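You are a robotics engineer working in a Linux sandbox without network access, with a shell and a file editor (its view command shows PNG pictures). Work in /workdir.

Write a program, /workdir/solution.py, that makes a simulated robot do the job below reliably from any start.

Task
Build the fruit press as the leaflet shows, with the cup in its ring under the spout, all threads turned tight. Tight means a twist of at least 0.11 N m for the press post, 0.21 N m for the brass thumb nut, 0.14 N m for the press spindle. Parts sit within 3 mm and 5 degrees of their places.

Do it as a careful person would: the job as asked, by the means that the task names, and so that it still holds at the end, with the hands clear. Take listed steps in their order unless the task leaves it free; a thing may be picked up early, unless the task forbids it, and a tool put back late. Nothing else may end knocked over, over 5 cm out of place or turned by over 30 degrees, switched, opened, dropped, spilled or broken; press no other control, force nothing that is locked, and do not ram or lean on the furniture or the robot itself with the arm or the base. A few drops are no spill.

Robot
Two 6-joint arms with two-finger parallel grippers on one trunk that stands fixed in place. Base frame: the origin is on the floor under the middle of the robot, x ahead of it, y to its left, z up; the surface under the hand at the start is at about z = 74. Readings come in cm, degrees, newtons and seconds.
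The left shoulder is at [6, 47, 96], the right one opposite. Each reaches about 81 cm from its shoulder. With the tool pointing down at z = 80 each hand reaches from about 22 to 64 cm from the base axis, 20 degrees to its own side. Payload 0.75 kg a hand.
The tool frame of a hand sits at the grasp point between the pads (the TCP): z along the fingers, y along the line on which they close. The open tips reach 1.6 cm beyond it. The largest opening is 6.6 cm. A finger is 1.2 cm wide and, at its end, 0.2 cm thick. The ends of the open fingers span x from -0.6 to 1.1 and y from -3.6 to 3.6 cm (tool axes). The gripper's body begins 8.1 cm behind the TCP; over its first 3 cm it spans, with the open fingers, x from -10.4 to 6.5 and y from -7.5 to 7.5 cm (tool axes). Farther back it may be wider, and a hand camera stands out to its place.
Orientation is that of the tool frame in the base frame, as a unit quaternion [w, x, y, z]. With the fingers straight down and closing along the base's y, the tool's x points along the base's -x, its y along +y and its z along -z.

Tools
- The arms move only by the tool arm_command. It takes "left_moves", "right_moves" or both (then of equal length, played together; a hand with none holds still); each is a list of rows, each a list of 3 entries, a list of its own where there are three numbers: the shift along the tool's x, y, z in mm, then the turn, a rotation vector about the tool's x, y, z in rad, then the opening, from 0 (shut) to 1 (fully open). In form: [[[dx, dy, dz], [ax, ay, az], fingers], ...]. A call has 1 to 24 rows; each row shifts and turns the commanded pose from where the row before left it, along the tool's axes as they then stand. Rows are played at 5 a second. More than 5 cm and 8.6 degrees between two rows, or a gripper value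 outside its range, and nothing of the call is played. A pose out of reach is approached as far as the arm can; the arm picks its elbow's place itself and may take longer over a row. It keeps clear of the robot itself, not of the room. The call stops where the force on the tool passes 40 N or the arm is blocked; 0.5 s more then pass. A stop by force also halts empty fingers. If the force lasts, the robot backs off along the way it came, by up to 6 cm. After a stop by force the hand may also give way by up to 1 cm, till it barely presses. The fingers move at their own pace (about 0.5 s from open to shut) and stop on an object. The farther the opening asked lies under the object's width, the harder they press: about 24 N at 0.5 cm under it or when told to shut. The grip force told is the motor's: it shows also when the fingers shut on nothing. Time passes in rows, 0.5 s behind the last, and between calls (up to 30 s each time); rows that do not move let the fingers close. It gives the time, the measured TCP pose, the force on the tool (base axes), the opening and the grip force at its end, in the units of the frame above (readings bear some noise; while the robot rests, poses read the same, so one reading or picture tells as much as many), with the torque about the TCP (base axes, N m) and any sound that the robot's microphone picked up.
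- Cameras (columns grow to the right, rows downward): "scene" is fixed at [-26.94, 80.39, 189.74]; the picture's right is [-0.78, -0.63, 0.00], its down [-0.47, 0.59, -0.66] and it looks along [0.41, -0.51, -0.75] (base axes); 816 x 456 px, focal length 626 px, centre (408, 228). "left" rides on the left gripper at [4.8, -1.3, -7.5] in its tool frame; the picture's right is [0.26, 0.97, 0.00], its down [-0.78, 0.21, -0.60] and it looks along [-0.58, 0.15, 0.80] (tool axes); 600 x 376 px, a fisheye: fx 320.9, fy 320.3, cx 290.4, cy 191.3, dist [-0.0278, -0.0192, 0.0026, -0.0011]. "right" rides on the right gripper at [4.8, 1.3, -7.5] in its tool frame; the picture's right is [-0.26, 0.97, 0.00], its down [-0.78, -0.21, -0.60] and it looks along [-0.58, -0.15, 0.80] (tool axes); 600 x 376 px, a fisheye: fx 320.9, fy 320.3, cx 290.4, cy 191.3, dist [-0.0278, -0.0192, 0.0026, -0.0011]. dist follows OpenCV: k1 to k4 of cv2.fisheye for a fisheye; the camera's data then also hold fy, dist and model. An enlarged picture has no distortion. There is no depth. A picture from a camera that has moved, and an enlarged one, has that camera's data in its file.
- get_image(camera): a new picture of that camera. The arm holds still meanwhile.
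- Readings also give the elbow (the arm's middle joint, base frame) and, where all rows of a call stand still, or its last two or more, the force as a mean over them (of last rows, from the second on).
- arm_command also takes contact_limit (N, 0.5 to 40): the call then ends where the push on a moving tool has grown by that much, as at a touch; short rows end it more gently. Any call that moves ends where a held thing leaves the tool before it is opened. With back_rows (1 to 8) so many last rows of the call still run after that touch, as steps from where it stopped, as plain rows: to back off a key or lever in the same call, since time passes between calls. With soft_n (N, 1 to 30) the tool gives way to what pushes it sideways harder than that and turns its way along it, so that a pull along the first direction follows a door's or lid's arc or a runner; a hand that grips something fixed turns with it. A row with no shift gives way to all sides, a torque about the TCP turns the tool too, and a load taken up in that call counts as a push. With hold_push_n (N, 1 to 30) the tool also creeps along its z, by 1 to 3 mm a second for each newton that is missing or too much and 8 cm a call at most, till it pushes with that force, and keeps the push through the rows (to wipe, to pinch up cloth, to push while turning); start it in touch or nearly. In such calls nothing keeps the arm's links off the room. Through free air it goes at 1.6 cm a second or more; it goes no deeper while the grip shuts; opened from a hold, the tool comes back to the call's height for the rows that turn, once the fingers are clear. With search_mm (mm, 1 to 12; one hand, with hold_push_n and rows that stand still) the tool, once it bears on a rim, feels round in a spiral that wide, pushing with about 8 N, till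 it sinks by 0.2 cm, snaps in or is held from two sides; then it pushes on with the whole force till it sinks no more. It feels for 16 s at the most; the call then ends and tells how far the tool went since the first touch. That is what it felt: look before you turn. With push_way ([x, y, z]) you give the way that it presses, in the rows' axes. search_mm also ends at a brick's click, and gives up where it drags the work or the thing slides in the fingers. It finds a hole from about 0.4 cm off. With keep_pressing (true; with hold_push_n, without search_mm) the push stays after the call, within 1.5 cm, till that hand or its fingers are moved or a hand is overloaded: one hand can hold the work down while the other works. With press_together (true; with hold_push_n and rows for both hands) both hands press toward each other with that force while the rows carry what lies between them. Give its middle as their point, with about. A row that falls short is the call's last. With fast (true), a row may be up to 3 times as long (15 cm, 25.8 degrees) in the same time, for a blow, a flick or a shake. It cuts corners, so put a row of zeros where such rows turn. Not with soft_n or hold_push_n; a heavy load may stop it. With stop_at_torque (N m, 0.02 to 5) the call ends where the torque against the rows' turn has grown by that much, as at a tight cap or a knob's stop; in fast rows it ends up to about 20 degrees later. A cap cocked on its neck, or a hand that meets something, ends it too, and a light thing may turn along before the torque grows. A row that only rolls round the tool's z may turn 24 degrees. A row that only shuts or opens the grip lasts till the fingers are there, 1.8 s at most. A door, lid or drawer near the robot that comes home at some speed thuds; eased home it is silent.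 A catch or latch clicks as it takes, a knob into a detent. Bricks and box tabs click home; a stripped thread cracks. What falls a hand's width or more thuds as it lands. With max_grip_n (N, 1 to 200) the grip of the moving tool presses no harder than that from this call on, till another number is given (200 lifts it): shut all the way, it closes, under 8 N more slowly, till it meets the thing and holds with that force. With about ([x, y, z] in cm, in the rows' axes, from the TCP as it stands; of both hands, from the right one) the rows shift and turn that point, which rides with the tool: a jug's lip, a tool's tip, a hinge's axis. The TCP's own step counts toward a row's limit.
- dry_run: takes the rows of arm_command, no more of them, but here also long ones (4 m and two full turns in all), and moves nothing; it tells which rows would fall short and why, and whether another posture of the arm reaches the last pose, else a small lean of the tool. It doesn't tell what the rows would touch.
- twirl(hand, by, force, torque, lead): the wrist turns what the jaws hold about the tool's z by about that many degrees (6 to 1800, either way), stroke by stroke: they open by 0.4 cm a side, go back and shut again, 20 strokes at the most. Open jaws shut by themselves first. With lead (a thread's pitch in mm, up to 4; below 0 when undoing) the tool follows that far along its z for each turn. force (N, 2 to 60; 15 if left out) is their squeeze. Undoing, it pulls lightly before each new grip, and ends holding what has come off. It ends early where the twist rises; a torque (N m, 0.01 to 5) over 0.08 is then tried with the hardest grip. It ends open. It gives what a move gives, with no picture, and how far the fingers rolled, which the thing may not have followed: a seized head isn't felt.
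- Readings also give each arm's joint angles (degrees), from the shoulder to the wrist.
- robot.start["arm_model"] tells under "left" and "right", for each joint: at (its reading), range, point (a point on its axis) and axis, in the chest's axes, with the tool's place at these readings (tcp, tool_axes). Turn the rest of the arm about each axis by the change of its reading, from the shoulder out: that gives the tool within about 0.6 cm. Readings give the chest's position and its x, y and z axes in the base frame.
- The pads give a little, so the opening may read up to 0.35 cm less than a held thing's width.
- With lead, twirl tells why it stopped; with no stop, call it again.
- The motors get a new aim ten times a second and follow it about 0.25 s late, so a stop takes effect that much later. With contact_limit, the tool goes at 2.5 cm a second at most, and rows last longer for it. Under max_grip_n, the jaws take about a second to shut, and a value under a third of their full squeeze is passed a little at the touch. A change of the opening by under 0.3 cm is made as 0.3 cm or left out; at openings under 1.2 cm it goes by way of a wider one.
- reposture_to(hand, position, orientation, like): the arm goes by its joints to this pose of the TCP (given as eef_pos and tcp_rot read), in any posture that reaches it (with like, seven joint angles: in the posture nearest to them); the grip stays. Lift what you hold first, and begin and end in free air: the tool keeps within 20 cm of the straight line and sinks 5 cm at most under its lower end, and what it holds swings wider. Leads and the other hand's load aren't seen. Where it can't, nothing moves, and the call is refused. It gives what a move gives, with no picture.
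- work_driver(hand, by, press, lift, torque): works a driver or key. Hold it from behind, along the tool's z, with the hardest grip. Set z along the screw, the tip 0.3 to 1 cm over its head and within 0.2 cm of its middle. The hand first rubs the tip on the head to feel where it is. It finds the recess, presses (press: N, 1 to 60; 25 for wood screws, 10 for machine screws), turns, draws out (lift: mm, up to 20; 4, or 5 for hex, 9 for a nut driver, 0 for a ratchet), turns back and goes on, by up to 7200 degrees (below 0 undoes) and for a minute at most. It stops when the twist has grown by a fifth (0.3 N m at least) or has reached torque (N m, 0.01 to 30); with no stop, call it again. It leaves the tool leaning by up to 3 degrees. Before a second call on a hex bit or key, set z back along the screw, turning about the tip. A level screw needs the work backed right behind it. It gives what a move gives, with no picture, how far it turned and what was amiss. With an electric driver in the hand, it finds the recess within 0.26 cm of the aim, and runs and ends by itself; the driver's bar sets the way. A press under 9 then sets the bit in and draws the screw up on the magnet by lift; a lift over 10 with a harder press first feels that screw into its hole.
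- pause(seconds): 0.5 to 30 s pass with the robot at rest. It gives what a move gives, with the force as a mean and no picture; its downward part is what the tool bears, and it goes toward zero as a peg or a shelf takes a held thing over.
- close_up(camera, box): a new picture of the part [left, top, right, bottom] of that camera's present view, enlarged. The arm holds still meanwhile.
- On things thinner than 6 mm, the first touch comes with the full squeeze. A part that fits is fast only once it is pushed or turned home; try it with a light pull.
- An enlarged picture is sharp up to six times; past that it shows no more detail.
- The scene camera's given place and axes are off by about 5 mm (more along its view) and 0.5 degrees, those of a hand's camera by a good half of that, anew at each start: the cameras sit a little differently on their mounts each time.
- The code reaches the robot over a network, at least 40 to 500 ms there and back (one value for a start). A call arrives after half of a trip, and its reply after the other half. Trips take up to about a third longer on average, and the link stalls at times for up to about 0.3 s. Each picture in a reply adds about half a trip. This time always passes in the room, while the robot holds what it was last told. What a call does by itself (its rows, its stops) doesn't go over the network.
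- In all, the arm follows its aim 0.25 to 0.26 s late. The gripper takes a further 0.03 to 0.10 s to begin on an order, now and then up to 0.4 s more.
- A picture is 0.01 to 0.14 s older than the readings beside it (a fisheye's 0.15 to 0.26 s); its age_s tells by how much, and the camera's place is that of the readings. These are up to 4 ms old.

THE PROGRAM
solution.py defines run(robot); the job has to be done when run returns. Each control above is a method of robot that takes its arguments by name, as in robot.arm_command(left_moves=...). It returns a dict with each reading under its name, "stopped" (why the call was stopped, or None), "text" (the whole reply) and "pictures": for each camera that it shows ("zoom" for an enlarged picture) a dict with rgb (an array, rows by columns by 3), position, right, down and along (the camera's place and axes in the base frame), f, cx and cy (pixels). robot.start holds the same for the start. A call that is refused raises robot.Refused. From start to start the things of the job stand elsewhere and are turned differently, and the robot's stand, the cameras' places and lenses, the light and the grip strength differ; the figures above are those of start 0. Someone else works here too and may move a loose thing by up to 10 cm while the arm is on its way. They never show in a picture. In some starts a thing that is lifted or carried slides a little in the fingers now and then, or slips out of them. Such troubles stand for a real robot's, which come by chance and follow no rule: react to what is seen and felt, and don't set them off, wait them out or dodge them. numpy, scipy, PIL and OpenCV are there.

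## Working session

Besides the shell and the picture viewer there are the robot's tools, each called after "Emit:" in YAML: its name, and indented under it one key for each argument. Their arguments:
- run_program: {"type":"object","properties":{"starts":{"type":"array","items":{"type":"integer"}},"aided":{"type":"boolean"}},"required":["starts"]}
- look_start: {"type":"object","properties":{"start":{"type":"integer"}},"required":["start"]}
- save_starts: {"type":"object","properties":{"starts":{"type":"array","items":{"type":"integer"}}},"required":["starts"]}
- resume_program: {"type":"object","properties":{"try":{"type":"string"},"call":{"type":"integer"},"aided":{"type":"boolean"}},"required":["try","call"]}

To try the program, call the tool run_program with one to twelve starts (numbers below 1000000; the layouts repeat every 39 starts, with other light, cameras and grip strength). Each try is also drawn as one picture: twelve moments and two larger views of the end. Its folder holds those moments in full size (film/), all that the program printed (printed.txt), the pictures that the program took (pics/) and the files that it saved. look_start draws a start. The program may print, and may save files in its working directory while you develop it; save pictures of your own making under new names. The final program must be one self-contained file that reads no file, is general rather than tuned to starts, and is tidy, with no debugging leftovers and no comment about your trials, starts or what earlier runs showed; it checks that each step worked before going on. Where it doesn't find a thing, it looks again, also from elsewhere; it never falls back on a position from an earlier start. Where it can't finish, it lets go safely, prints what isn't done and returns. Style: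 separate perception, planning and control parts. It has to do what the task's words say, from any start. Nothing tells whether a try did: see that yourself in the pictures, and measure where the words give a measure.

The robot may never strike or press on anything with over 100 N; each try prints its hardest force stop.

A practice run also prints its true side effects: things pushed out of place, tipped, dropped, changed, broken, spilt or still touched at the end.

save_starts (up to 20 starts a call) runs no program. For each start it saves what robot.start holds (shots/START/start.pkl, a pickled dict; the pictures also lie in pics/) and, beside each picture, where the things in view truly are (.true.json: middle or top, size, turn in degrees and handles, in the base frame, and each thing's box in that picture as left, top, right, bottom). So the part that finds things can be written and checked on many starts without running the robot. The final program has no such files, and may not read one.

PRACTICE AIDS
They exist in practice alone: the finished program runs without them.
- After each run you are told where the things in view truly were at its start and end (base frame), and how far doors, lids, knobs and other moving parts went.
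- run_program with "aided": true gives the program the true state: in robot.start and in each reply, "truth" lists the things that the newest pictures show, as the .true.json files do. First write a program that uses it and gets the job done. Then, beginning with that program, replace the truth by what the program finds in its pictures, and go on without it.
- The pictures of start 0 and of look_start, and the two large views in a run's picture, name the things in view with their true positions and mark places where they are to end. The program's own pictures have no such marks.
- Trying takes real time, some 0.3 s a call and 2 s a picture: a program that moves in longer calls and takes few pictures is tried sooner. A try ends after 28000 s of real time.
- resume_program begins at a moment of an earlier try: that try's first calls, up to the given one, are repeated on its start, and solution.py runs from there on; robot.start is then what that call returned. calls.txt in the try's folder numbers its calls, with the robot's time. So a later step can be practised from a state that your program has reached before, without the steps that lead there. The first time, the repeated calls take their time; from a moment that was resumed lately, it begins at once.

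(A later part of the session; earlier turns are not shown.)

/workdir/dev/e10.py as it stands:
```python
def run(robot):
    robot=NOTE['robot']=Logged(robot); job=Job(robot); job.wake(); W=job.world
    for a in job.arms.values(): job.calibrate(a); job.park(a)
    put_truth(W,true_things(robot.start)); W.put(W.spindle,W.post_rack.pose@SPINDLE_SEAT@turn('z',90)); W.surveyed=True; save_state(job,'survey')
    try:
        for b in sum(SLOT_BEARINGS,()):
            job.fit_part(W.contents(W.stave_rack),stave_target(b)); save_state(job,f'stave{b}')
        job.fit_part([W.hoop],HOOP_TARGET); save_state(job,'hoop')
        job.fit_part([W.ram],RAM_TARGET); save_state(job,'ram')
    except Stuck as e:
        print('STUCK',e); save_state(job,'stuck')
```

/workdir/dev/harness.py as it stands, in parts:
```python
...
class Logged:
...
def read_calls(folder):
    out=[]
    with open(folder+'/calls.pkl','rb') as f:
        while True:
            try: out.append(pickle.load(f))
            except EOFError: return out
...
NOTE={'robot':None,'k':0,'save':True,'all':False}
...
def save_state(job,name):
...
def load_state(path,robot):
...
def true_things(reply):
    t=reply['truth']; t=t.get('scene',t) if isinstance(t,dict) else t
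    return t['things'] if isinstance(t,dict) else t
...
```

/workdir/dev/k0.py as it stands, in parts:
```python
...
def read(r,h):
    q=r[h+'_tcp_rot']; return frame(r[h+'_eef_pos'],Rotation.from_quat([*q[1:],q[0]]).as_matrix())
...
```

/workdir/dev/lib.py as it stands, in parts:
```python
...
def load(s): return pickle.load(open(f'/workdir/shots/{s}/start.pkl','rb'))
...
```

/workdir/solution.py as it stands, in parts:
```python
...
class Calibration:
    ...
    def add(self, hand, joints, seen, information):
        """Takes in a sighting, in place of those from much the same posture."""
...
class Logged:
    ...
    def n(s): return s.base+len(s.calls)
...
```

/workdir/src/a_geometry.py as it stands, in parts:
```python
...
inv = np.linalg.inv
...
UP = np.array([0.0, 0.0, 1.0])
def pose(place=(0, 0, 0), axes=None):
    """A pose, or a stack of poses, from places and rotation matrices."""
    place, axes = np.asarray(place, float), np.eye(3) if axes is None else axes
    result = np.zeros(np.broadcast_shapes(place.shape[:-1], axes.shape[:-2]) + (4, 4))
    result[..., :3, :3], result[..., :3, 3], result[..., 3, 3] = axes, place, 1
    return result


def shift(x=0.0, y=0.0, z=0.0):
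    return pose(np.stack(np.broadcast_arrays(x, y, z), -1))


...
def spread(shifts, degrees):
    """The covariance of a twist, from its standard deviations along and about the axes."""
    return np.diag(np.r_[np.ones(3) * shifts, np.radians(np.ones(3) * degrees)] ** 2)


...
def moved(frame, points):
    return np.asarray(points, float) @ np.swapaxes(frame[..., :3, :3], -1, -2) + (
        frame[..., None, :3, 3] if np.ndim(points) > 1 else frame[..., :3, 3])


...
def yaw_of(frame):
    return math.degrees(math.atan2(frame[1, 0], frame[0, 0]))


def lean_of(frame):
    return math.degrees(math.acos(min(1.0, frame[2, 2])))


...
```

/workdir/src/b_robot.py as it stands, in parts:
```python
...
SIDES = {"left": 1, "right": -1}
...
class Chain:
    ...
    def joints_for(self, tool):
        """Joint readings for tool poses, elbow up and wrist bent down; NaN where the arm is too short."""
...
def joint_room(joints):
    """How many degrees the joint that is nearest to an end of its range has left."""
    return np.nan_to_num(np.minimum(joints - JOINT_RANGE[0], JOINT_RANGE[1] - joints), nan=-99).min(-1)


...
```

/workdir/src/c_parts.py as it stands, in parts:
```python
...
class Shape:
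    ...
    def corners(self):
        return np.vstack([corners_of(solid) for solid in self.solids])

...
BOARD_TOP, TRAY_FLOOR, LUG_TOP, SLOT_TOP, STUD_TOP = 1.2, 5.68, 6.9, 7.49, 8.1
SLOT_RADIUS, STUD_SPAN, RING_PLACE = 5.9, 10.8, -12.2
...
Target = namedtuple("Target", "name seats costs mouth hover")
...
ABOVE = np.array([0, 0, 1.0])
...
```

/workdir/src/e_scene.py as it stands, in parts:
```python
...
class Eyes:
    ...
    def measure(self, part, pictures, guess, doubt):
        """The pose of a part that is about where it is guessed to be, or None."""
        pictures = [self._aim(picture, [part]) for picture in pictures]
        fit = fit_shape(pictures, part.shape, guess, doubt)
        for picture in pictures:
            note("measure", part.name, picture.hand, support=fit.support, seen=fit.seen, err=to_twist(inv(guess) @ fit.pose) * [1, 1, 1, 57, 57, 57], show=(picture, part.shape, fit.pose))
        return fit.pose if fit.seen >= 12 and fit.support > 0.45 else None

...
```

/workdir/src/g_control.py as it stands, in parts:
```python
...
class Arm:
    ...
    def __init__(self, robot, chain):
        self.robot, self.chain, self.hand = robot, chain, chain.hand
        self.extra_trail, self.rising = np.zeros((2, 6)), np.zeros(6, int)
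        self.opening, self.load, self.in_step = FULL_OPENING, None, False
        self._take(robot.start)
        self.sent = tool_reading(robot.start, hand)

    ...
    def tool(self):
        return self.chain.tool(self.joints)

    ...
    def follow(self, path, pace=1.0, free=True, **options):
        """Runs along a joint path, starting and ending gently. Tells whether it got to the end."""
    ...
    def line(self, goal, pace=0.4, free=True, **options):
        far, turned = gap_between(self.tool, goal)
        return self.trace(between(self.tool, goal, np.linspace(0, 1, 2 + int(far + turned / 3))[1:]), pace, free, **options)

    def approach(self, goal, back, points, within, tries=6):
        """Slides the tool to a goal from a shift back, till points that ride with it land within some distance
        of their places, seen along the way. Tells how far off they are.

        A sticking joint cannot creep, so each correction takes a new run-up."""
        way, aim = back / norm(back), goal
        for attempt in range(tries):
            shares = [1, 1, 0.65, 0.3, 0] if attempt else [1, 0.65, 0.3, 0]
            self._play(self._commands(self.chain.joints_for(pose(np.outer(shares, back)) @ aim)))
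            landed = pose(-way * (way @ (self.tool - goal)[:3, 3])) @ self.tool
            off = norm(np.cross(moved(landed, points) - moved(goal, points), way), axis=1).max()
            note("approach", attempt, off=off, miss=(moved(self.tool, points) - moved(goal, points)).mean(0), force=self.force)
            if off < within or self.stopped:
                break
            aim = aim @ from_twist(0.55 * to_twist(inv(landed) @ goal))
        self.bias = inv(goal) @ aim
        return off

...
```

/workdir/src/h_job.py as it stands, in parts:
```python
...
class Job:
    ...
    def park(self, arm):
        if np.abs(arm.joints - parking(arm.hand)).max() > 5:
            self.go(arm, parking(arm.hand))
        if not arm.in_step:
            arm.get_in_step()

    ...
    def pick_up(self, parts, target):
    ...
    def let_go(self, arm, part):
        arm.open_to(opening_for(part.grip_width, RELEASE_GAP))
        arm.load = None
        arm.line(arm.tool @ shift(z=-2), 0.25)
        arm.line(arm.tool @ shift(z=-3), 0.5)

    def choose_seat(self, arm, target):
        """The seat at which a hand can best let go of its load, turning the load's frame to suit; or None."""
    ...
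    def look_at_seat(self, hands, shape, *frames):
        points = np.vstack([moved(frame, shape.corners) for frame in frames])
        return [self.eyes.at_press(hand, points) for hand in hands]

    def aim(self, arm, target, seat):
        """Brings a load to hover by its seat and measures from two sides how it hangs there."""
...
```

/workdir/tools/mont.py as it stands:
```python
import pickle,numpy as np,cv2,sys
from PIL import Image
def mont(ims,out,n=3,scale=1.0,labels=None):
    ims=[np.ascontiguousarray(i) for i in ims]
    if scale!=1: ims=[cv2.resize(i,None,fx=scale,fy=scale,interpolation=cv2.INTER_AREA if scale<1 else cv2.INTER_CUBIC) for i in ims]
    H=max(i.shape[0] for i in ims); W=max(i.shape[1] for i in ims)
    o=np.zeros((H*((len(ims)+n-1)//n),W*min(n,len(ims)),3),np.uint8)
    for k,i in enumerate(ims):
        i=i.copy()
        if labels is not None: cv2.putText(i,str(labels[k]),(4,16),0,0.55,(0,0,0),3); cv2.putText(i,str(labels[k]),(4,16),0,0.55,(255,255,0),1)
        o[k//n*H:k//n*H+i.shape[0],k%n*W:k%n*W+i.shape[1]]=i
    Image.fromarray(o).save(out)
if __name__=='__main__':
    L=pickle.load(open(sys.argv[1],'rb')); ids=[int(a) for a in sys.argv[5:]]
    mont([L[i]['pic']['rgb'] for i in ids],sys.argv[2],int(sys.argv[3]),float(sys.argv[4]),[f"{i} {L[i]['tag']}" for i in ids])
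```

```bash
cd /workdir; sed -i 's/self.sent = tool_reading(robot.start, hand)/self.sent = tool_reading(robot.start, self.hand)/' src/g_control.py
cat > dev/lint.py <<'E'
import sys,symtable,builtins,ast
src=open(sys.argv[1]).read(); top=symtable.symtable(src,'s','exec')
known={s.get_name() for s in top.get_symbols() if s.is_assigned() or s.is_imported() or s.is_namespace()}|set(dir(builtins))
used=set()
def walk(t):
    for s in t.get_symbols():
        if s.is_referenced() and (s.is_global() or t is top):
            used.add(s.get_name())
            if s.get_name() not in known: print('undefined',s.get_name(),'in',t.get_name(),t.get_lineno())
        if len(sys.argv)>2 and t.get_type()=='function' and s.is_local() and not s.is_referenced() and s.get_name() not in('_','self','.0') and not any(s.get_name() in [x.get_name() for x in c.get_symbols() if x.is_free()] for c in t.get_children()): print('unused local',s.get_name(),'in',t.get_name(),t.get_lineno())
    for c in t.get_children(): walk(c)
walk(top)
if len(sys.argv)>2:
    print('unused globals',sorted(known-used-set(dir(builtins))))
    tree=ast.parse(src); attrs={n.attr for n in ast.walk(tree) if isinstance(n,ast.Attribute) and isinstance(n.ctx,ast.Load)}
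    print('unused methods',[c.name+'.'+f.name for c in tree.body if isinstance(c,ast.ClassDef) for f in c.body if isinstance(f,ast.FunctionDef) and f.name not in attrs and not f.name.startswith('__')])
    print('unused attrs',sorted({n.attr for n in ast.walk(tree) if isinstance(n,ast.Attribute) and isinstance(n.ctx,ast.Store)}-attrs))
E
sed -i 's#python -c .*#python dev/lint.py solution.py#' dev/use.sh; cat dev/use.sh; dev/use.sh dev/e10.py
```

```text
#!/bin/bash
# dev solution.py = src + harness + given experiment files
cd /workdir; cat src/*.py dev/harness.py "$@" > solution.py; echo "np.set_printoptions(suppress=True,linewidth=200,precision=2)" >> solution.py; python dev/lint.py solution.py
```

Emit:
run_program:
  starts: [23,26]
  aided: true

```text
start 23: the program ran to its end; ended at 531 s after 306 calls; force stops 0; side effects: none; picture: runs/020_start23/film.png
truly, at the start (base frame, cm): oak stave middle [53.6, 41.9, 79.7], turned -99.0 degrees; oak stave middle [53.0, 37.8, 79.7], turned -99.0 degrees; oak stave middle [52.3, 33.6, 79.7], turned -99.0 degrees; oak stave middle [51.6, 29.5, 79.7], turned -99.0 degrees; oak stave middle [50.9, 25.3, 79.7], turned -99.0 degrees; oak stave middle [59.2, 41.0, 79.7], turned -99.0 degrees; oak stave middle [58.5, 36.9, 79.7], turned -99.0 degrees; oak stave middle [57.8, 32.7, 79.7], turned -99.0 degrees; oak stave middle [57.1, 28.6, 79.7], turned -99.0 degrees; oak stave middle [56.5, 24.4, 79.7], turned -99.0 degrees; basket hoop middle [56.4, -28.4, 74.8], turned -36.0 degrees; pressing ram middle [37.7, 30.0, 79.6], turned -80.0 degrees; press yoke middle [30.6, -24.9, 75.0], turned -89.0 degrees; enamel juice cup middle [36.4, 42.1, 75.7], turned -166.0 degrees; press post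 middle [38.3, -14.4, 83.7], turned -88.0 degrees; brass thumb nut middle [38.5, -19.3, 77.5], turned -88.0 degrees
truly, at the end (base frame, cm): oak stave middle [46.0, -0.9, 84.6], turned -90.0 degrees; oak stave middle [40.4, 3.1, 84.6], turned -162.0 degrees; oak stave middle [46.0, 10.9, 84.6], turned 90.0 degrees; oak stave middle [49.5, 0.2, 84.6], turned 126.0 degrees; oak stave middle [51.6, 3.2, 84.6], turned 162.0 degrees; oak stave middle [49.5, 9.8, 84.6], turned -126.0 degrees; oak stave middle [42.5, 9.7, 84.6], turned 126.0 degrees; oak stave middle [42.5, 0.3, 84.6], turned -125.0 degrees; oak stave middle [40.4, 6.8, 84.6], turned 162.0 degrees; oak stave middle [51.6, 6.8, 84.6], turned -162.0 degrees; basket hoop middle [46.0, 5.2, 88.9], turned 0.0 degrees; pressing ram middle [37.7, 30.0, 79.6], turned -80.0 degrees; press yoke middle [30.6, -24.9, 75.0], turned -89.0 degrees; enamel juice cup middle [36.4, 42.1, 75.7], turned -166.0 degrees; press post middle [38.3, -14.4, 83.7], turned -88.0 degrees; brass thumb nut middle [38.5, -19.3, 77.5], turned -88.0 degrees
STUCK out of the right arm's reach

start 26: the program ran to its end; ended at 488 s after 252 calls; force stops 0; side effects: none; picture: runs/020_start26/film.png
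truly, at the start (base frame, cm): oak stave middle [57.2, 49.4, 79.7], turned -91.0 degrees; oak stave middle [57.1, 45.2, 79.7], turned -91.0 degrees; oak stave middle [57.0, 41.0, 79.7], turned -91.0 degrees; oak stave middle [57.0, 36.8, 79.7], turned -91.0 degrees; oak stave middle [56.9, 32.6, 79.7], turned -91.0 degrees; oak stave middle [62.8, 49.2, 79.7], turned -91.0 degrees; oak stave middle [62.7, 45.0, 79.7], turned -91.0 degrees; oak stave middle [62.6, 40.9, 79.7], turned -91.0 degrees; oak stave middle [62.6, 36.7, 79.7], turned -91.0 degrees; oak stave middle [62.5, 32.5, 79.7], turned -91.0 degrees; basket hoop middle [62.0, -22.7, 74.8], turned -176.0 degrees; pressing ram middle [39.2, 32.9, 79.6], turned 87.0 degrees; press yoke middle [36.9, -18.1, 75.0], turned -88.0 degrees; enamel juice cup middle [36.9, 51.4, 75.7], turned 149.0 degrees; press post middle [45.2, -10.2, 83.7], turned -90.0 degrees; brass thumb nut middle [45.2, -15.1, 77.5], turned -90.0 degrees
truly, at the end (base frame, cm): oak stave middle [56.6, 8.2, 84.6], turned 162.0 degrees; oak stave middle [45.4, 8.1, 84.6], turned 18.0 degrees; oak stave middle [54.5, 5.2, 84.6], turned -54.0 degrees; oak stave middle [45.4, 11.9, 84.6], turned 162.0 degrees; oak stave middle [47.5, 14.8, 84.6], turned 126.0 degrees; oak stave middle [54.5, 14.8, 84.6], turned -126.0 degrees; oak stave middle [56.6, 11.8, 84.6], turned -162.0 degrees; oak stave middle [51.0, 15.9, 84.6], turned -90.0 degrees; oak stave middle [47.6, 5.2, 84.6], turned -126.0 degrees; oak stave middle [51.0, 4.1, 84.6], turned -90.0 degrees; basket hoop middle [62.6, -13.9, 74.8], turned -176.0 degrees; pressing ram middle [39.2, 32.9, 79.6], turned 87.0 degrees; press yoke middle [36.9, -18.1, 75.0], turned -88.0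 degrees; enamel juice cup middle [36.9, 51.4, 75.7], turned 149.0 degrees; press post middle [45.2, -10.2, 83.7], turned -90.0 degrees; brass thumb nut middle [45.2, -15.1, 77.5], turned -90.0 degrees
STUCK the hoop is no longer where it was
```

```bash
cd /workdir; grep -v "^\[[0-9]*\] press" runs/020_start23/notes.txt | cut -c1-170 | awk 'NR<=45'; echo ...; tail -42 runs/020_start23/notes.txt | cut -c1-170; ls runs/020_start23/state runs/020_start26/state
```

```text
[44] pick stave 1 left cost=0.03 width=1.00 at=[0.   0.02 8.5 ] tilt=5.00
[46] locate stave rack support=0.79 seen=216 err=[ 0.1  -0.3  -0.15 -0.05  0.05 -0.35]
[46] locate stave 1 support=0.77 seen=72 err=[ 0.01 -0.04  0.02 -0.16 -0.04  0.31]
[48] approach 0 off=0.13 miss=[-0.12  0.08  0.16] force=[1.  0.1 1.1]
[49] closed stave 1 width=0.88 wanted=1.00 error=[ 0.11  0.06 -0.17 -0.11  0.27  0.07] grip=32.70
[50] seat stave at 54 degrees cost=0.00 seat=0
[50] side view merit=6.13 stay=False sight=[-17.77 -12.14  10.96]
[55] anchor left support=0.84 seen=138 err=[-0.02  0.09 -0.03  0.06 -0.01  0.02]
[56] anchor right support=0.88 seen=196 err=[ 0.02 -0.1  -0.   -0.02 -0.01 -0.12]
[56] measure stave 1 left support=0.88 seen=117 err=[-0.06 -0.05  0.11  0.01  0.28 -0.08]
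[56] measure stave 1 right support=0.88 seen=117 err=[-0.06 -0.05  0.11  0.01  0.28 -0.08]
[57] approach 0 off=0.13 miss=[-0.08  0.1  -0.51] force=[ 3.5 -3.6  1. ]
[58] approach 1 off=0.11 miss=[-0.05  0.1  -0.17] force=[ 2.6 -2.3  1.7]
[59] entered at=[0.04 0.14 0.91 0.18 0.32 0.02] force=[ 6.5 -4.5 -0.3]
[60] down at=[-0.    0.06 -0.03 -0.05  0.17  0.16] force=[0.  0.7 3.3]
[65] anchor right support=0.83 seen=254 err=[ 0.01 -0.15  0.05  0.12  0.01 -0.15]
[65] measure stave 1 right support=0.96 seen=67 err=[-0.02 -0.01  0.01 -0.11 -0.18  0.28]
[65] placed at=[-0.01 -0.01  0.01 -0.11 -0.18  0.28]
[65] pick stave 5 left cost=0.11 width=1.00 at=[0.   0.05 8.51] tilt=14.95
[67] locate stave rack support=0.86 seen=230 err=[ 0.09 -0.02 -0.02  0.03 -0.12 -0.  ]
[67] locate stave 5 support=0.85 seen=72 err=[-0.   -0.02  0.01 -0.09  0.    0.13]
[69] approach 0 off=0.38 miss=[-0.29  0.18 -0.18] force=[-3.9  2.4  1.5]
[70] approach 1 off=0.14 miss=[-0.1   0.03 -0.17] force=[-3.3  2.   1.5]
[71] closed stave 5 width=0.88 wanted=1.00 error=[ 0.14  0.02  0.14  0.07  0.27 -0.1 ] grip=33.20
[72] seat stave at 18 degrees cost=0.05 seat=0
[72] side view merit=18.61 stay=True sight=[-19.94  -9.02  10.98]
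[75] anchor left support=0.88 seen=157 err=[-0.05  0.08  0.01 -0.04  0.21  0.04]
[76] anchor right support=0.78 seen=241 err=[ 0.01 -0.17  0.14  0.15  0.02 -0.15]
[76] measure stave 5 left support=0.83 seen=108 err=[-0.02  0.12 -0.14  0.7  -0.11  0.08]
[76] measure stave 5 right support=0.83 seen=108 err=[-0.02  0.12 -0.14  0.7  -0.11  0.08]
[77] approach 0 off=0.09 miss=[ 0.07 -0.04 -0.06] force=[ 3.7 -3.6  8.6]
[78] entered at=[ 0.09 -0.08  1.69 -0.23 -0.1   0.44] force=[ 5.1 -3.6  3.1]
[79] side view merit=18.60 stay=True sight=[-19.97  -9.02  10.95]
[81] anchor left support=0.87 seen=200 err=[-0.06  0.01  0.04  0.05  0.04 -0.05]
[82] anchor right support=0.83 seen=248 err=[-0.01 -0.16  0.12  0.18  0.01 -0.15]
[82] measure stave 5 left support=0.80 seen=111 err=[-0.01 -0.01 -0.07  0.11  0.45 -0.05]
[82] measure stave 5 right support=0.80 seen=111 err=[-0.01 -0.01 -0.07  0.11  0.45 -0.05]
[83] approach 0 off=0.04 miss=[ 0.01  0.03 -0.39] force=[ 3.8 -3.6  2.2]
[84] entered at=[ 0.01  0.04  0.94  0.09 -0.09  0.27] force=[ 2.7 -1.5  0.7]
[85] down at=[ 0.07  0.02 -0.05  0.03 -0.23  0.43] force=[-1.   1.   4.3]
[90] anchor right support=0.79 seen=337 err=[-0.03 -0.18  0.17  0.19 -0.02 -0.26]
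[90] measure stave 5 right support=0.83 seen=67 err=[-0.01 -0.02  0.02 -0.05 -0.21 -0.  ]
[90] placed at=[-0.01 -0.02  0.02 -0.05 -0.21 -0.01]
[90] pick stave 10 left cost=1.57 width=1.00 at=[0.   0.14 8.56] tilt=44.98
[92] locate stave rack support=0.88 seen=389 err=[-0.06 -0.1   0.06  0.01  0.04 -0.1 ]
...
[256] anchor right support=0.85 seen=641 err=[-0.11 -0.13  0.03  0.06  0.29  0.03]
[256] measure stave 2 left support=0.73 seen=109 err=[ 0.01  0.14  0.15  0.13 -0.15  0.51]
[256] measure stave 2 right support=0.73 seen=109 err=[ 0.01  0.14  0.15  0.13 -0.15  0.51]
[257] approach 0 off=0.21 miss=[ 0.1  -0.18  0.07] force=[ 1.2 -0.6  1.1]
[258] approach 1 off=0.02 miss=[ 0.    0.02 -0.15] force=[ 1.2 -1.3  1.9]
[259] entered at=[ 0.06 -0.03  1.09  0.17  0.1   0.59] force=[0.3 0.7 0.7]
[260] down at=[-0.04  0.    0.    0.21  0.27  0.24] force=[ 0.8 -0.7  6.5]
[265] anchor right support=0.82 seen=707 err=[-0.1  -0.13  0.05  0.08  0.32  0.03]
[265] measure stave 2 right support=0.81 seen=69 err=[-0.02  0.02  0.01 -0.16  0.11  0.11]
[265] placed at=[-0.02  0.02  0.01 -0.16  0.11  0.11]
[265] pick stave 8 left cost=0.00 width=1.00 at=[0.  0.  8.5] tilt=0.26
[268] locate stave rack support=0.89 seen=137 err=[ 0.02  0.13  0.09  0.39 -0.02 -0.03]
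[268] locate stave 8 support=0.88 seen=72 err=[ 0.01 -0.02  0.01 -0.09 -0.08 -0.03]
[270] approach 0 off=0.14 miss=[0.14 0.02 0.12] force=[ 1.6 -0.5  1.6]
[271] closed stave 8 width=0.88 wanted=1.00 error=[-0.13  0.04 -0.12 -0.08 -0.32  0.14] grip=32.60
[272] seat stave at 90 degrees cost=0.00 seat=0
[272] side view merit=-0.85 stay=False sight=[-11.35 -22.34  20.22]
[277] anchor left support=0.58 seen=178 err=[ 0.04  0.06 -0.03  0.15 -0.   -0.01]
[278] anchor right support=0.77 seen=401 err=[ 0.07 -0.03  0.04 -0.15 -0.04  0.23]
[278] measure stave 8 left support=0.77 seen=115 err=[-0.02  0.06  0.16 -0.12  0.17  0.29]
[278] measure stave 8 right support=0.77 seen=115 err=[-0.02  0.06  0.16 -0.12  0.17  0.29]
[279] approach 0 off=0.18 miss=[ 0.17 -0.06  0.22] force=[ 0.9 -1.4  1.1]
[280] approach 1 off=0.04 miss=[-0.02 -0.03  0.13] force=[ 0.7 -1.6  1.7]
[281] entered at=[-0.05 -0.01  1.26 -0.19 -0.06 -0.01] force=[ 0.8 -1.2  1. ]
[282] down at=[-0.04 -0.09  0.05 -0.14  0.04 -0.17] force=[ 0.4 -0.6  7.5]
[287] anchor right support=0.75 seen=443 err=[ 0.03 -0.02 -0.11 -0.27 -0.01  0.23]
[287] measure stave 8 right support=0.87 seen=72 err=[-0.   -0.02  0.03 -0.1  -0.16 -0.45]
[287] placed at=[-0.01 -0.01  0.04 -0.1  -0.16 -0.45]
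[287] pick hoop right cost=1.81 width=1.53 at=[1.99 6.   1.09] tilt=25.00
[290] locate hoop support=0.71 seen=161 err=[-0.11 -0.27 -0.06 -0.1  -0.27 -0.66]
[292] approach 0 off=0.26 miss=[0.22 0.12 0.04] force=[-2.8 -1.8  1.9]
[293] approach 1 off=0.05 miss=[0.01 0.02 0.12] force=[-2.9 -0.8  1.5]
[294] closed hoop width=1.46 wanted=1.53 error=[-0.05  0.02 -0.11 -0.04  0.15  0.3 ] grip=33.20
[295] seat hoop cost=1.17 seat=0
[295] side view merit=13.15 stay=False sight=[ 3.83 19.01 14.4 ]
[299] anchor left support=0.71 seen=651 err=[-0.03  0.09 -0.06  0.25  0.06 -0.27]
[300] anchor right support=0.70 seen=506 err=[-0.03 -0.07 -0.04 -0.02 -0.01 -0.05]
[300] measure hoop left support=0.56 seen=273 err=[ 0.02 -0.02  0.5   3.19 -0.9  -0.65]
[300] measure hoop right support=0.56 seen=273 err=[ 0.02 -0.02  0.5   3.19 -0.9  -0.65]
[301] approach 0 off=0.03 miss=[ 0.02 -0.02  0.53] force=[ 2.8  5.5 -1.7]
[302] entered at=[-0.07 -0.02  0.34 -0.24 -0.05  0.15] force=[-1.4 -1.7  0.9]
[303] down at=[ 0.04  0.06 -0.03  0.15 -0.27 -0.02] force=[ 1.5  3.7 10.6]
runs/020_start23/state:
120_stave-18.pkl
141_stave-54.pkl
161_stave-90.pkl
197_stave-126.pkl
224_stave-162.pkl
246_stave162.pkl
265_stave126.pkl
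287_stave90.pkl
306_stuck.pkl
44_survey.pkl
65_stave54.pkl
90_stave18.pkl

runs/020_start26/state:
105_stave-18.pkl
123_stave-54.pkl
151_stave-90.pkl
171_stave-126.pkl
190_stave-162.pkl
209_stave162.pkl
228_stave126.pkl
249_stave90.pkl
252_stuck.pkl
44_survey.pkl
64_stave54.pkl
84_stave18.pkl
```

View /workdir/runs/020_start23/film.png

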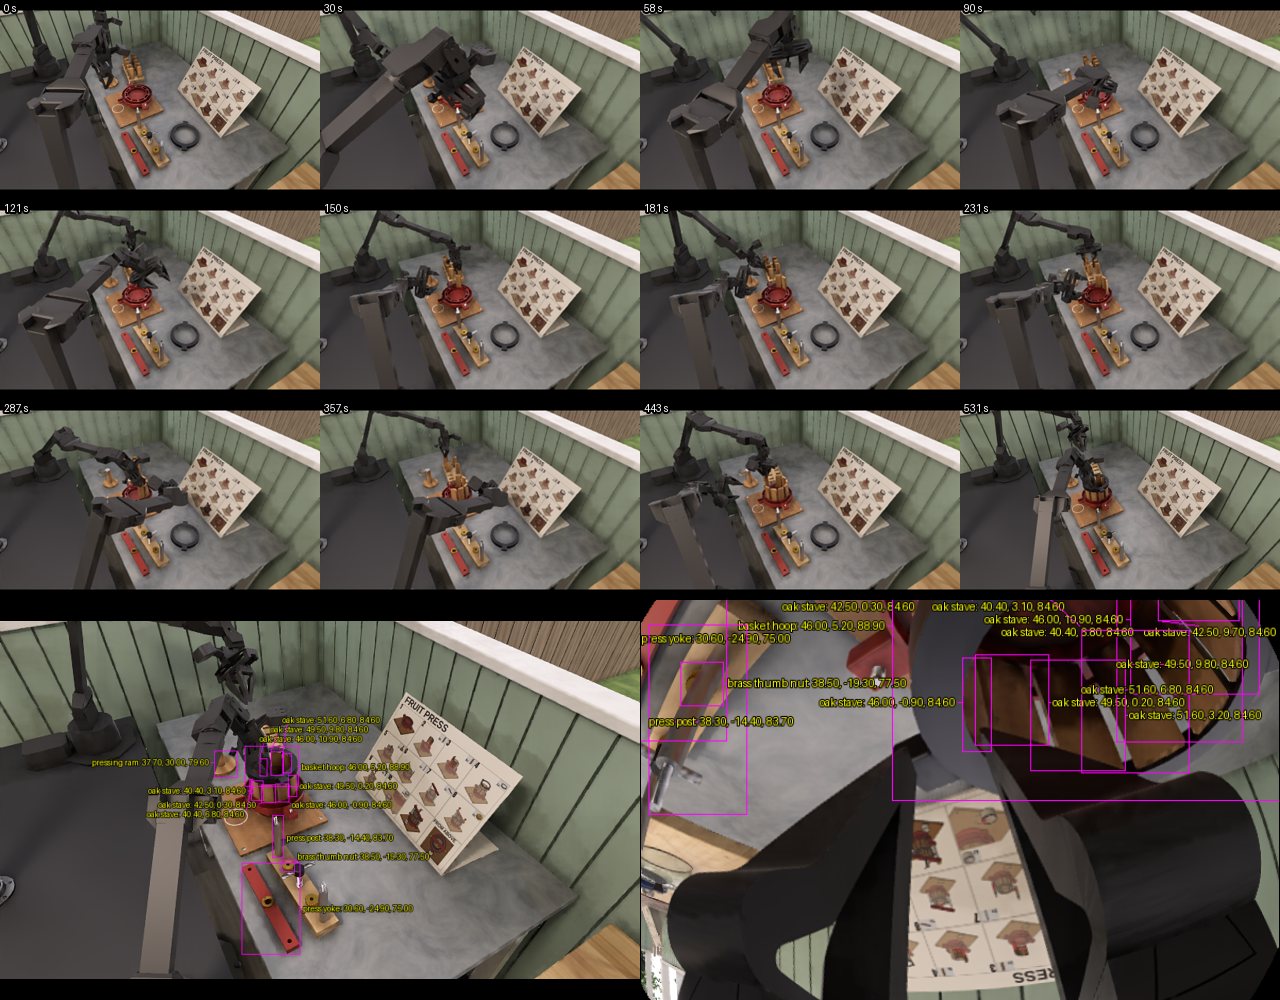

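```bash
cd /workdir; export OMP_NUM_THREADS=1 OPENBLAS_NUM_THREADS=1; cat > /tmp/a.py <<'E'
exec(open('/workdir/dev/lib.py').read())
C=read_calls('runs/020_start23')
for i in range(298,306):
    n,kw,e=C[i]; print(i+1,n,e.get('right_joint angles'),e.get('right_eef_pos'),e.get('right_gripper_width'))
E
python /tmp/a.py; for r in 23 26; do grep -E "pick|entered|down|placed|seat " runs/020_start$r/notes.txt | cut -c1-120; done
```

```text
299 close_up None None None
300 close_up None None None
301 arm_command [60.1, 56.0, 0.0, 30.4, -28.0, 89.2, 75.1] [43.83, -0.07, 92.18] 1.46
302 arm_command [60.1, 56.3, 0.0, 32.4, -28.0, 87.5, 75.8] [43.77, -0.05, 90.79] 1.46
303 arm_command [60.1, 56.2, 0.0, 33.4, -28.0, 86.4, 76.5] [43.85, 0.03, 90.38] 1.46
304 arm_command [60.1, 56.1, 0.0, 32.7, -27.9, 87.1, 76.3] [43.79, 0.02, 90.86] 1.46
305 arm_command [60.1, 56.1, 0.0, 32.6, -28.0, 86.9, 76.3] [43.87, 0.08, 90.89] 2.15
306 arm_command [60.9, 56.5, 0.0, 28.1, -28.0, 90.9, 75.6] [43.14, 0.43, 92.88] 2.15
[44] pick stave 1 left cost=0.03 width=1.00 at=[0.   0.02 8.5 ] tilt=5.00
[50] seat stave at 54 degrees cost=0.00 seat=0
[59] entered at=[0.04 0.14 0.91 0.18 0.32 0.02] force=[ 6.5 -4.5 -0.3]
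[60] down at=[-0.    0.06 -0.03 -0.05  0.17  0.16] force=[0.  0.7 3.3]
[65] placed at=[-0.01 -0.01  0.01 -0.11 -0.18  0.28]
[65] pick stave 5 left cost=0.11 width=1.00 at=[0.   0.05 8.51] tilt=14.95
[72] seat stave at 18 degrees cost=0.05 seat=0
[78] entered at=[ 0.09 -0.08  1.69 -0.23 -0.1   0.44] force=[ 5.1 -3.6  3.1]
[84] entered at=[ 0.01  0.04  0.94  0.09 -0.09  0.27] force=[ 2.7 -1.5  0.7]
[85] down at=[ 0.07  0.02 -0.05  0.03 -0.23  0.43] force=[-1.   1.   4.3]
[90] placed at=[-0.01 -0.02  0.02 -0.05 -0.21 -0.01]
[90] pick stave 10 left cost=1.57 width=1.00 at=[0.   0.14 8.56] tilt=44.98
[98] seat stave at -18 degrees cost=0.91 seat=1
[107] entered at=[ 0.12 -0.09  0.62 -0.29 -0.14  0.19] force=[1.4 0.6 7.3]
[114] entered at=[-0.05  0.05  0.04 -0.04  0.02 -0.14] force=[ 1.3 -0.9  0.9]
[115] down at=[-0.11  0.06 -0.4   0.01  0.29  0.27] force=[ 2.6 -1.5  0.2]
[120] placed at=[-0.02  0.01  0.    0.04 -0.05  0.15]
[120] pick stave 9 left cost=2.97 width=2.90 at=[-0.1   0.    9.63] tilt=19.97
[127] seat stave at -54 degrees cost=0.67 seat=1
[135] entered at=[-0.08  0.04 -0.24  0.19  0.22 -0.11] force=[ 6.5 -7.8 -0.1]
[136] down at=[-0.06  0.02 -0.32  0.19  0.16 -0.29] force=[ 2.3 -2.9 -1.1]
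[141] placed at=[-0.02  0.    0.01  0.11  0.06  0.21]
[141] pick stave 6 left cost=0.31 width=1.00 at=[0.   0.08 8.52] tilt=25.01
[147] seat stave at -90 degrees cost=0.17 seat=0
[155] entered at=[ 0.1  -0.    1.07 -0.16 -0.16  0.04] force=[-0.4  1.1  0.8]
[156] down at=[ 0.11  0.1   0.05  0.2  -0.06 -0.24] force=[ 3.7 -8.5  1.7]
[161] placed at=[ 0.    0.04  0.02 -0.11  0.45  0.04]
[161] pick stave 3 left cost=0.06 width=1.00 at=[0.   0.03 8.5 ] tilt=10.01
[167] seat stave at -126 degrees cost=0.02 seat=0
[176] entered at=[ 0.03  0.25  1.79  0.66  0.16 -0.2 ] force=[-0.7  1.6  8.2]
[182] entered at=[ 0.16  0.22  1.76  0.42 -0.26  0.2 ] force=[ 3.7 -5.4  1.6]
[191] entered at=[-0.06 -0.05  1.13  0.02 -0.12  0.2 ] force=[ 5.7 -7.6  0.5]
[192] down at=[-0.04  0.02  0.04  0.15  0.04 -0.04] force=[ 1.9 -0.7  1.4]
[197] placed at=[-0.02  0.02 -0.    0.02  0.04 -0.07]
[197] pick stave 7 left cost=0.02 width=1.00 at=[0.  0.  8.5] tilt=0.19
[203] seat stave at -162 degrees cost=0.00 seat=0
[211] entered at=[-0.08 -0.03  1.13 -0.05 -0.11  0.26] force=[ 2.8 -3.7 -0.4]
[212] down at=[-0.13  0.09  0.39  0.24  0.24  0.02] force=[ 3.6 -5.   0.2]
[218] entered at=[-0.03  0.09  1.06  0.01  0.16 -0.1 ] force=[ 3.9 -6.5 -0.9]
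[219] down at=[-0.02  0.18  0.1   0.45 -0.08 -0.04] force=[0.  0.2 2.7]
[224] placed at=[-0.01  0.01  0.01 -0.03  0.08 -0.25]
[224] pick stave 4 left cost=0.02 width=1.00 at=[0.  0.  8.5] tilt=0.10
[230] seat stave at 162 degrees cost=0.00 seat=0
[240] entered at=[-0.02  0.05  1.25 -0.05 -0.03 -0.  ] force=[ 0.6 -0.6  1.3]
[241] down at=[-0.08  0.05  0.03 -0.11 -0.08  0.04] force=[ 1.5 -1.6 11. ]
[246] placed at=[ 0.01  0.01  0.01 -0.06  0.27  0.14]
[246] pick stave 2 left cost=0.02 width=1.00 at=[0.  0.  8.5] tilt=0.13
[252] seat stave at 126 degrees cost=0.00 seat=0
[259] entered at=[ 0.06 -0.03  1.09  0.17  0.1   0.59] force=[0.3 0.7 0.7]
[260] down at=[-0.04  0.    0.    0.21  0.27  0.24] force=[ 0.8 -0.7  6.5]
[265] placed at=[-0.02  0.02  0.01 -0.16  0.11  0.11]
[265] pick stave 8 left cost=0.00 width=1.00 at=[0.  0.  8.5] tilt=0.26
[272] seat stave at 90 degrees cost=0.00 seat=0
[281] entered at=[-0.05 -0.01  1.26 -0.19 -0.06 -0.01] force=[ 0.8 -1.2  1. ]
[282] down at=[-0.04 -0.09  0.05 -0.14  0.04 -0.17] force=[ 0.4 -0.6  7.5]
[287] placed at=[-0.01 -0.01  0.04 -0.1  -0.16 -0.45]
[287] pick hoop right cost=1.81 width=1.53 at=[1.99 6.   1.09] tilt=25.00
[295] seat hoop cost=1.17 seat=0
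[302] entered at=[-0.07 -0.02  0.34 -0.24 -0.05  0.15] force=[-1.4 -1.7  0.9]
[303] down at=[ 0.04  0.06 -0.03  0.15 -0.27 -0.02] force=[ 1.5  3.7 10.6]
[44] pick stave 1 left cost=0.06 width=1.00 at=[0.   0.03 8.5 ] tilt=10.00
[50] seat stave at 54 degrees cost=0.02 seat=0
[58] entered at=[ 0.05 -0.14  1.35 -0.02 -0.02 -0.01] force=[ 1.3 -2.  -0.8]
[59] down at=[ 0.05 -0.22  0.   -0.26 -0.03  0.01] force=[ 0.  -0.5  8.7]
[64] placed at=[-0.01 -0.01  0.02 -0.   -0.2   0.16]
[64] pick stave 2 left cost=0.18 width=1.00 at=[0.   0.07 8.51] tilt=19.85
[70] seat stave at 18 degrees cost=0.09 seat=0
[78] entered at=[-0.05  0.09  1.08  0.16 -0.03 -0.17] force=[1.7 0.2 1.4]
[79] down at=[-0.05  0.05 -0.01  0.    0.08 -0.13] force=[0.8 0.4 3.3]
[84] placed at=[ 0.02 -0.02  0.01  0.   -0.15 -0.15]
[84] pick stave 6 left cost=3.05 width=2.90 at=[-0.13  0.    9.62] tilt=24.99
[92] seat stave at -18 degrees cost=0.72 seat=1
[99] entered at=[-0.13 -0.03 -0.21 -0.34  0.07  0.08] force=[ 1.7 -2.1  1.1]
[100] down at=[-0.08  0.04 -0.29 -0.15  0.16  0.16] force=[-4.6  3.4 -0.8]
[105] placed at=[-0.02  0.    0.01  0.14  0.13 -0.01]
[105] pick stave 8 left cost=3.05 width=2.90 at=[-0.13  0.    9.62] tilt=24.93
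[111] seat stave at -54 degrees cost=0.77 seat=1
[117] entered at=[ 0.    0.06 -0.11 -0.06  0.19 -0.14] force=[-0.5 -0.2  0.4]
[118] down at=[ 0.04  0.04 -0.26 -0.02 -0.11 -0.02] force=[ 6.5 -4.6 -1.1]
[123] placed at=[-0.04 -0.01 -0.14 -0.16  0.35  0.46]
[123] pick stave 5 left cost=0.25 width=1.00 at=[0.   0.08 8.52] tilt=25.02
[131] seat stave at -90 degrees cost=0.11 seat=0
[138] entered at=[ 0.05 -0.02  1.12 -0.07  0.17  0.06] force=[ 2.4 -0.6 -1.4]
[139] down at=[ 0.06  0.03  0.44  0.01 -0.17  0.05] force=[ 2.4 -4.7  1. ]
[145] entered at=[-0.   -0.01  0.85 -0.34  0.25 -0.25] force=[ 1.3 -0.1  1. ]
[146] down at=[ 0.09  0.03  0.05 -0.06 -0.14 -0.04] force=[ 5.  -6.  -0.8]
[151] placed at=[ 0.    0.02  0.01 -0.07  0.14  0.24]
[151] pick stave 4 left cost=0.06 width=1.00 at=[0.   0.03 8.5 ] tilt=9.96
[158] seat stave at -126 degrees cost=0.02 seat=0
[165] entered at=[-0.11  0.    0.86 -0.02  0.2  -0.07] force=[-0.7 -0.7  0.4]
[166] down at=[-0.05  0.04  0.   -0.03  0.14 -0.07] force=[-2.3  2.   9.1]
[171] placed at=[ 0.    0.01  0.01 -0.19  0.2  -0.  ]
[171] pick stave 7 left cost=0.02 width=1.00 at=[0.  0.  8.5] tilt=0.20
[177] seat stave at -162 degrees cost=0.00 seat=0
[184] entered at=[0.02 0.02 1.03 0.26 0.   0.25] force=[ 0.9 -1.   2.5]
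[185] down at=[-0.03  0.04 -0.03  0.33  0.04 -0.22] force=[ 1.6 -1.1 11.2]
[190] placed at=[-0.02  0.02  0.    0.01  0.05 -0.16]
[190] pick stave 9 left cost=0.02 width=1.00 at=[0.  0.  8.5] tilt=0.13
[196] seat stave at 162 degrees cost=0.00 seat=0
[203] entered at=[ 0.02 -0.05  1.11  0.02  0.06  0.03] force=[ 0.9 -0.4  1.1]
[204] down at=[ 0.   -0.06  0.15 -0.03  0.14  0.09] force=[0.4 0.9 8. ]
[209] placed at=[ 0.04 -0.03 -0.   -0.06  0.2  -0.06]
[209] pick stave 10 left cost=0.02 width=1.00 at=[0.  0.  8.5] tilt=0.09
[215] seat stave at 126 degrees cost=0.00 seat=0
[222] entered at=[0.08 0.05 1.11 0.12 0.04 0.09] force=[ 0.1 -0.8  1. ]
[223] down at=[ 0.06  0.06 -0.01  0.03 -0.04  0.3 ] force=[-0.7  0.3  5.7]
[228] placed at=[ 0.    0.01 -0.01 -0.23  0.16  0.07]
[228] pick stave 3 left cost=0.01 width=1.00 at=[0.   0.02 8.5 ] tilt=5.03
[235] seat stave at 90 degrees cost=0.00 seat=0
[243] entered at=[-0.01  0.06  1.15 -0.02  0.18  0.13] force=[ 1.4 -0.3  2. ]
[244] down at=[ 0.    0.06  0.1  -0.01  0.11  0.12] force=[-1.1  0.5  5.3]
[249] placed at=[-0.   -0.01  0.08 -0.23 -0.68 -1.33]
[249] pick hoop right cost=4.48 width=1.53 at=[ 6.32 -0.01  1.1 ] tilt=5.00
```

```bash
cd /workdir; export OMP_NUM_THREADS=1 OPENBLAS_NUM_THREADS=1; cat > /tmp/a.py <<'E'
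exec(open('/workdir/dev/lib.py').read())
C=read_calls('runs/020_start23')
for i in (299,302,305):
    n,kw,e=C[i]; t=e['truth']; print(n,type(t), t.keys() if isinstance(t,dict) else len(t))
    for o in true_things(e):
        if o['name'] in('press post','basket hoop','brass thumb nut'): print(o)
print(C[302][2]['text'][:1500])
B=pickle.load(open('dev/bases.pkl','rb')); print({k:(np.round(v[:2,3]).astype(int).tolist() if hasattr(v,'shape') and v.ndim==2 else np.round(v,0)) for k,v in B.items()})
E
python /tmp/a.py; cat dev/t23.py
```

```text
close_up <class 'list'> 16
{'name': 'basket hoop', 'centre': [46.0, 5.0, 91.3], 'size': [14.3, 17.6, 1.6], 'yaw': -1.0, 'tilt': 3, 'foot_top_z': [90.0, 92.6]}
{'name': 'press post', 'centre': [38.3, -14.4, 83.7], 'size': [1.8, 1.8, 13.8], 'yaw': -88.0, 'tilt': 0, 'foot_top_z': [76.8, 90.6]}
{'name': 'brass thumb nut', 'centre': [38.5, -19.3, 77.5], 'size': [3.0, 3.0, 1.5], 'yaw': -88.0, 'tilt': 0, 'foot_top_z': [76.8, 78.3]}
arm_command <class 'list'> 16
{'name': 'basket hoop', 'centre': [46.0, 5.2, 88.9], 'size': [14.3, 17.6, 1.6], 'yaw': 0.0, 'tilt': 0, 'foot_top_z': [88.1, 89.8]}
{'name': 'press post', 'centre': [38.3, -14.4, 83.7], 'size': [1.8, 1.8, 13.8], 'yaw': -88.0, 'tilt': 0, 'foot_top_z': [76.8, 90.6]}
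{'name': 'brass thumb nut', 'centre': [38.5, -19.3, 77.5], 'size': [3.0, 3.0, 1.5], 'yaw': -88.0, 'tilt': 0, 'foot_top_z': [76.8, 78.3]}
arm_command <class 'list'> 16
{'name': 'basket hoop', 'centre': [46.0, 5.2, 88.9], 'size': [14.3, 17.6, 1.6], 'yaw': 0.0, 'tilt': 0, 'foot_top_z': [88.1, 89.8]}
{'name': 'press post', 'centre': [38.3, -14.4, 83.7], 'size': [1.8, 1.8, 13.8], 'yaw': -88.0, 'tilt': 0, 'foot_top_z': [76.8, 90.6]}
{'name': 'brass thumb nut', 'centre': [38.5, -19.3, 77.5], 'size': [3.0, 3.0, 1.5], 'yaw': -88.0, 'tilt': 0, 'foot_top_z': [76.8, 78.3]}
t: 527.4
left_eef_pos: [44.72, 17.15, 101.82]
left_tcp_rot: [0.348, 0.921, 0.145, -0.1]
left_wrist_force: [2.1, -1.2, -0.4]
left_ft_torque: [-0.01, -0.02, 0.0]
left_gripper_width: 1.59
left_gripper_force: 0.1
left_joint angles: [22.2, 16.7, 0.0, 85.8, 43.7, 70.6, -152.5]
left_elbow: [19.19, 41.6, 122.99]
right_eef_pos: [43.85, 0.03, 90.38]
right_tcp_rot: [0.238, 0.132, 0.961, -0.058]
right_wrist_force: [1.5, 3.7, 10.6]
right_ft_torque: [-0.26, 0.16, -0.14]
right_gripper_width: 1.46
right_gripper_force: 32.8
right_joint angles: [60.1, 56.2, 0.0, 33.4, -28.0, 86.4, 76.5]
right_elbow: [20.1, -22.5, 107.7]
right joints allow a turn about the tool's z of: [90.0, -250.0]
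chest position: [-0.01, -0.02, 96.0]
chest axes: [[1.0, 0.0, 0.0002], [0.0, 1.0, 0.0], [-0.0002, 0.0, 1.0]]
{0: [41, 10], 1: [47, 5], 2: [46, 3], 3: [41, -1], 4: [41, 1], 5: [50, -1], 6: [45, 0], 7: [40, 1], 8: [50, 4], 9: [52, 0], 10: [46, 17], 11: [56, 7], 12: [46, 10], 13: [47, 5], 14: [55, 6], 15: [47, 9], 16: [52, 11], 17: [56, 10], 18: [46, 5], 19: [52, -5], 20: [46, 7], 21: [52, 5], 22: [56, -5], 23: [46, 5], 24: [54, 11], 25: [45, 10], 26: [50, 12], 27: [42, 0], 28: [53, 0], 29: [44, 9], 30: [51, 15], 31: [56, 8], 32: [41, -3], 33: [52, 16], 34: [40, 15], 35: [41, 7], 36: [41, 4], 37: [46, 10], 38: [57, 14]}
exec(open('/workdir/dev/lib.py').read())
folder=sys.argv[1]; hand=sys.argv[2]; a,b=int(sys.argv[3]),int(sys.argv[4])
C=read_calls(folder); sent=None
for i,(n,kw,e) in enumerate(C):
    if n=='reposture_to' and kw['hand']==hand: sent=tool_reading({hand+'_tcp_rot':kw['orientation'],hand+'_eef_pos':kw['position']},hand); q=joint_reading(e,hand)
    if n=='arm_command' and hand+'_moves' in kw and sent is not None:
        cs=[]; c0=DRAWN[hand].joints_for(sent)
        for r in kw[hand+'_moves']: sent=sent@from_twist(np.r_[np.array(r[0])/10,r[1]]); cs.append(DRAWN[hand].joints_for(sent))
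        q2=joint_reading(e,hand)
        if a<=i+1<=b: print(i+1,len(cs),'first',cs[0]-c0,'dcmd',cs[-1]-c0,'dq',q2-q,'trail',cs[-1]-q2,np.array(e[hand+'_wrist_force']))
        q=q2
```

```bash
cd /workdir; python - <<'E'
p='src/g_control.py'; s=open(p).read()
old='''    def approach(self, goal'''
new='''    def withdraw(self, distance, pace):
        """Draws the hand back along its fingers, as far as its joints allow."""
        path = self.chain.joints_for(self.tool @ shift(z=-np.linspace(0, distance, 11)))
        able = np.minimum.accumulate(joint_room(path)) > min(0, joint_room(self.joints) - 0.5)
        if able.sum() > 1:
            self.follow(path[able], pace)

    def approach(self, goal'''
s=s.replace(old,new,1); open(p,'w').write(s)
p='src/h_job.py'; s=open(p).read()
s=s.replace('''        arm.line(arm.tool @ shift(z=-2), 0.25)
        arm.line(arm.tool @ shift(z=-3), 0.5)
''','''        arm.withdraw(2, 0.25)
        arm.withdraw(3, 0.5)
''');open(p,'w').write(s)
E
cat > dev/e20.py <<'E'
def tr(robot,name):
    o=[o for o in true_things(robot.last) if o['name']==name]
    return (o[0]['centre'],o[0]['yaw'],o[0]['tilt']) if o else None
def log(arm,tag,name='press post'):
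    r=arm.robot; print(r.n,tag,tr(r,name),'F',arm.force,'T',arm.torque,'trail',arm._command-arm.joints,'w',arm.width,r.last[arm.hand+'_gripper_force'],'tool',arm.tool[:3,3],'%.1f'%yaw_of(arm.tool))
def run(robot):
    robot=NOTE['robot']=Logged(robot,306); job=load_state('/workdir/runs/020_start23/state/306_stuck.pkl',robot); W=job.world
    R=job.arms['right']; job.park(job.arms['left']); job.park(R)
    target=Target('post',[shift(0,-STUD_SPAN,STUD_TOP-0.3)],[0],STUD_TOP,ABOVE)
    post=min(W.posts,key=lambda p:abs(p.pose[1,3]))
    arm=job.pick_up([post],target); log(arm,'lifted')
    seat=job.choose_seat(arm,target); job.aim(arm,target,seat); log(arm,'hover')
    save_state(job,'hover')
    part,press=arm.load,W.press
    tool_at=lambda h: press@shift(z=h-seat[2,3])@seat@inv(part.in_tool)
    foot=moved(part.in_tool,part.shape.corners[part.shape.corners[:,2]<0.5])
    arm.approach(tool_at(STUD_TOP+0.1),0.8*UP,foot,0.1); log(arm,'near')
    for h in (-0.2,-0.5,-0.8):
        arm.line(tool_at(STUD_TOP+h)@arm.bias,0.2,free=False); log(arm,f'push {h}')
    seen=job.eyes.measure(part,job.look_at_seat(SIDES,part.shape,arm.load_pose),arm.load_pose,spread(0.2,1)); print('seen',(inv(press)@seen)[:3,3],lean_of(seen))
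    save_state(job,'pushed')
E
dev/use.sh dev/e20.py
```

```text
(no output)
```

Emit:
resume_program:
  try: "020_start23"
  call: 306
  aided: true

```text
start 23: the program crashed; ended at 573 s after 15 calls; force stops 0; side effects: fp post is still touched; picture: runs/021_start23/film.png
truly, at the start (base frame, cm): oak stave middle [53.6, 41.9, 79.7], turned -99.0 degrees; oak stave middle [53.0, 37.8, 79.7], turned -99.0 degrees; oak stave middle [52.3, 33.6, 79.7], turned -99.0 degrees; oak stave middle [51.6, 29.5, 79.7], turned -99.0 degrees; oak stave middle [50.9, 25.3, 79.7], turned -99.0 degrees; oak stave middle [59.2, 41.0, 79.7], turned -99.0 degrees; oak stave middle [58.5, 36.9, 79.7], turned -99.0 degrees; oak stave middle [57.8, 32.7, 79.7], turned -99.0 degrees; oak stave middle [57.1, 28.6, 79.7], turned -99.0 degrees; oak stave middle [56.5, 24.4, 79.7], turned -99.0 degrees; basket hoop middle [56.4, -28.4, 74.8], turned -36.0 degrees; pressing ram middle [37.7, 30.0, 79.6], turned -80.0 degrees; press yoke middle [30.6, -24.9, 75.0], turned -89.0 degrees; enamel juice cup middle [36.4, 42.1, 75.7], turned -166.0 degrees; press post middle [38.3, -14.4, 83.7], turned -88.0 degrees; brass thumb nut middle [38.5, -19.3, 77.5], turned -88.0 degrees
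truly, at the end (base frame, cm): oak stave middle [46.0, -0.9, 84.6], turned -90.0 degrees; oak stave middle [40.4, 3.1, 84.6], turned -162.0 degrees; oak stave middle [46.0, 10.9, 84.6], turned 90.0 degrees; oak stave middle [49.5, 0.2, 84.6], turned 126.0 degrees; oak stave middle [51.6, 3.2, 84.6], turned 162.0 degrees; oak stave middle [49.5, 9.8, 84.6], turned -126.0 degrees; oak stave middle [42.5, 9.7, 84.6], turned 126.0 degrees; oak stave middle [42.5, 0.3, 84.6], turned -125.0 degrees; oak stave middle [40.4, 6.8, 84.6], turned 162.0 degrees; oak stave middle [51.6, 6.8, 84.6], turned -162.0 degrees; basket hoop middle [46.0, 5.2, 88.9], turned 0.0 degrees; pressing ram middle [37.7, 30.0, 79.6], turned -80.0 degrees; press yoke middle [30.6, -24.9, 75.0], turned -89.0 degrees; enamel juice cup middle [36.4, 42.1, 75.7], turned -166.0 degrees; press post middle [46.0, -5.7, 90.0], turned 170.0 degrees; brass thumb nut middle [38.5, -19.3, 77.5], turned -88.0 degrees
315 lifted ([38.4, -14.4, 86.2], -87.0, 0) F [ 0.1  0.  -4.8] T [ 0.09 -0.05  0.01] trail [ 0.12 -2.16 -1.08 -0.52  0.31  0.78] w 1.72 33.0 tool [ 37.99 -14.81  90.51] 92.9
Traceback (most recent call last):
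  File "solution.py", line 1934, in run
    seat=job.choose_seat(arm,target); job.aim(arm,target,seat); log(arm,'hover')
                                                                ~~~^^^^^^^^^^^^^
  File "solution.py", line 1927, in log
    r=arm.robot; print(r.n,tag,tr(r,name),'F',arm.force,'T',arm.torque,'trail',arm._command-arm.joints,'w',arm.width,r.last[arm.hand+'_gripper_force'],'tool',arm.tool[:3,3],'%.1f'%yaw_of(arm.tool))
                                                                                                                     ~~~~~~^^^^^^^^^^^^^^^^^^^^^^^^^^^
KeyError: 'right_gripper_force'
```

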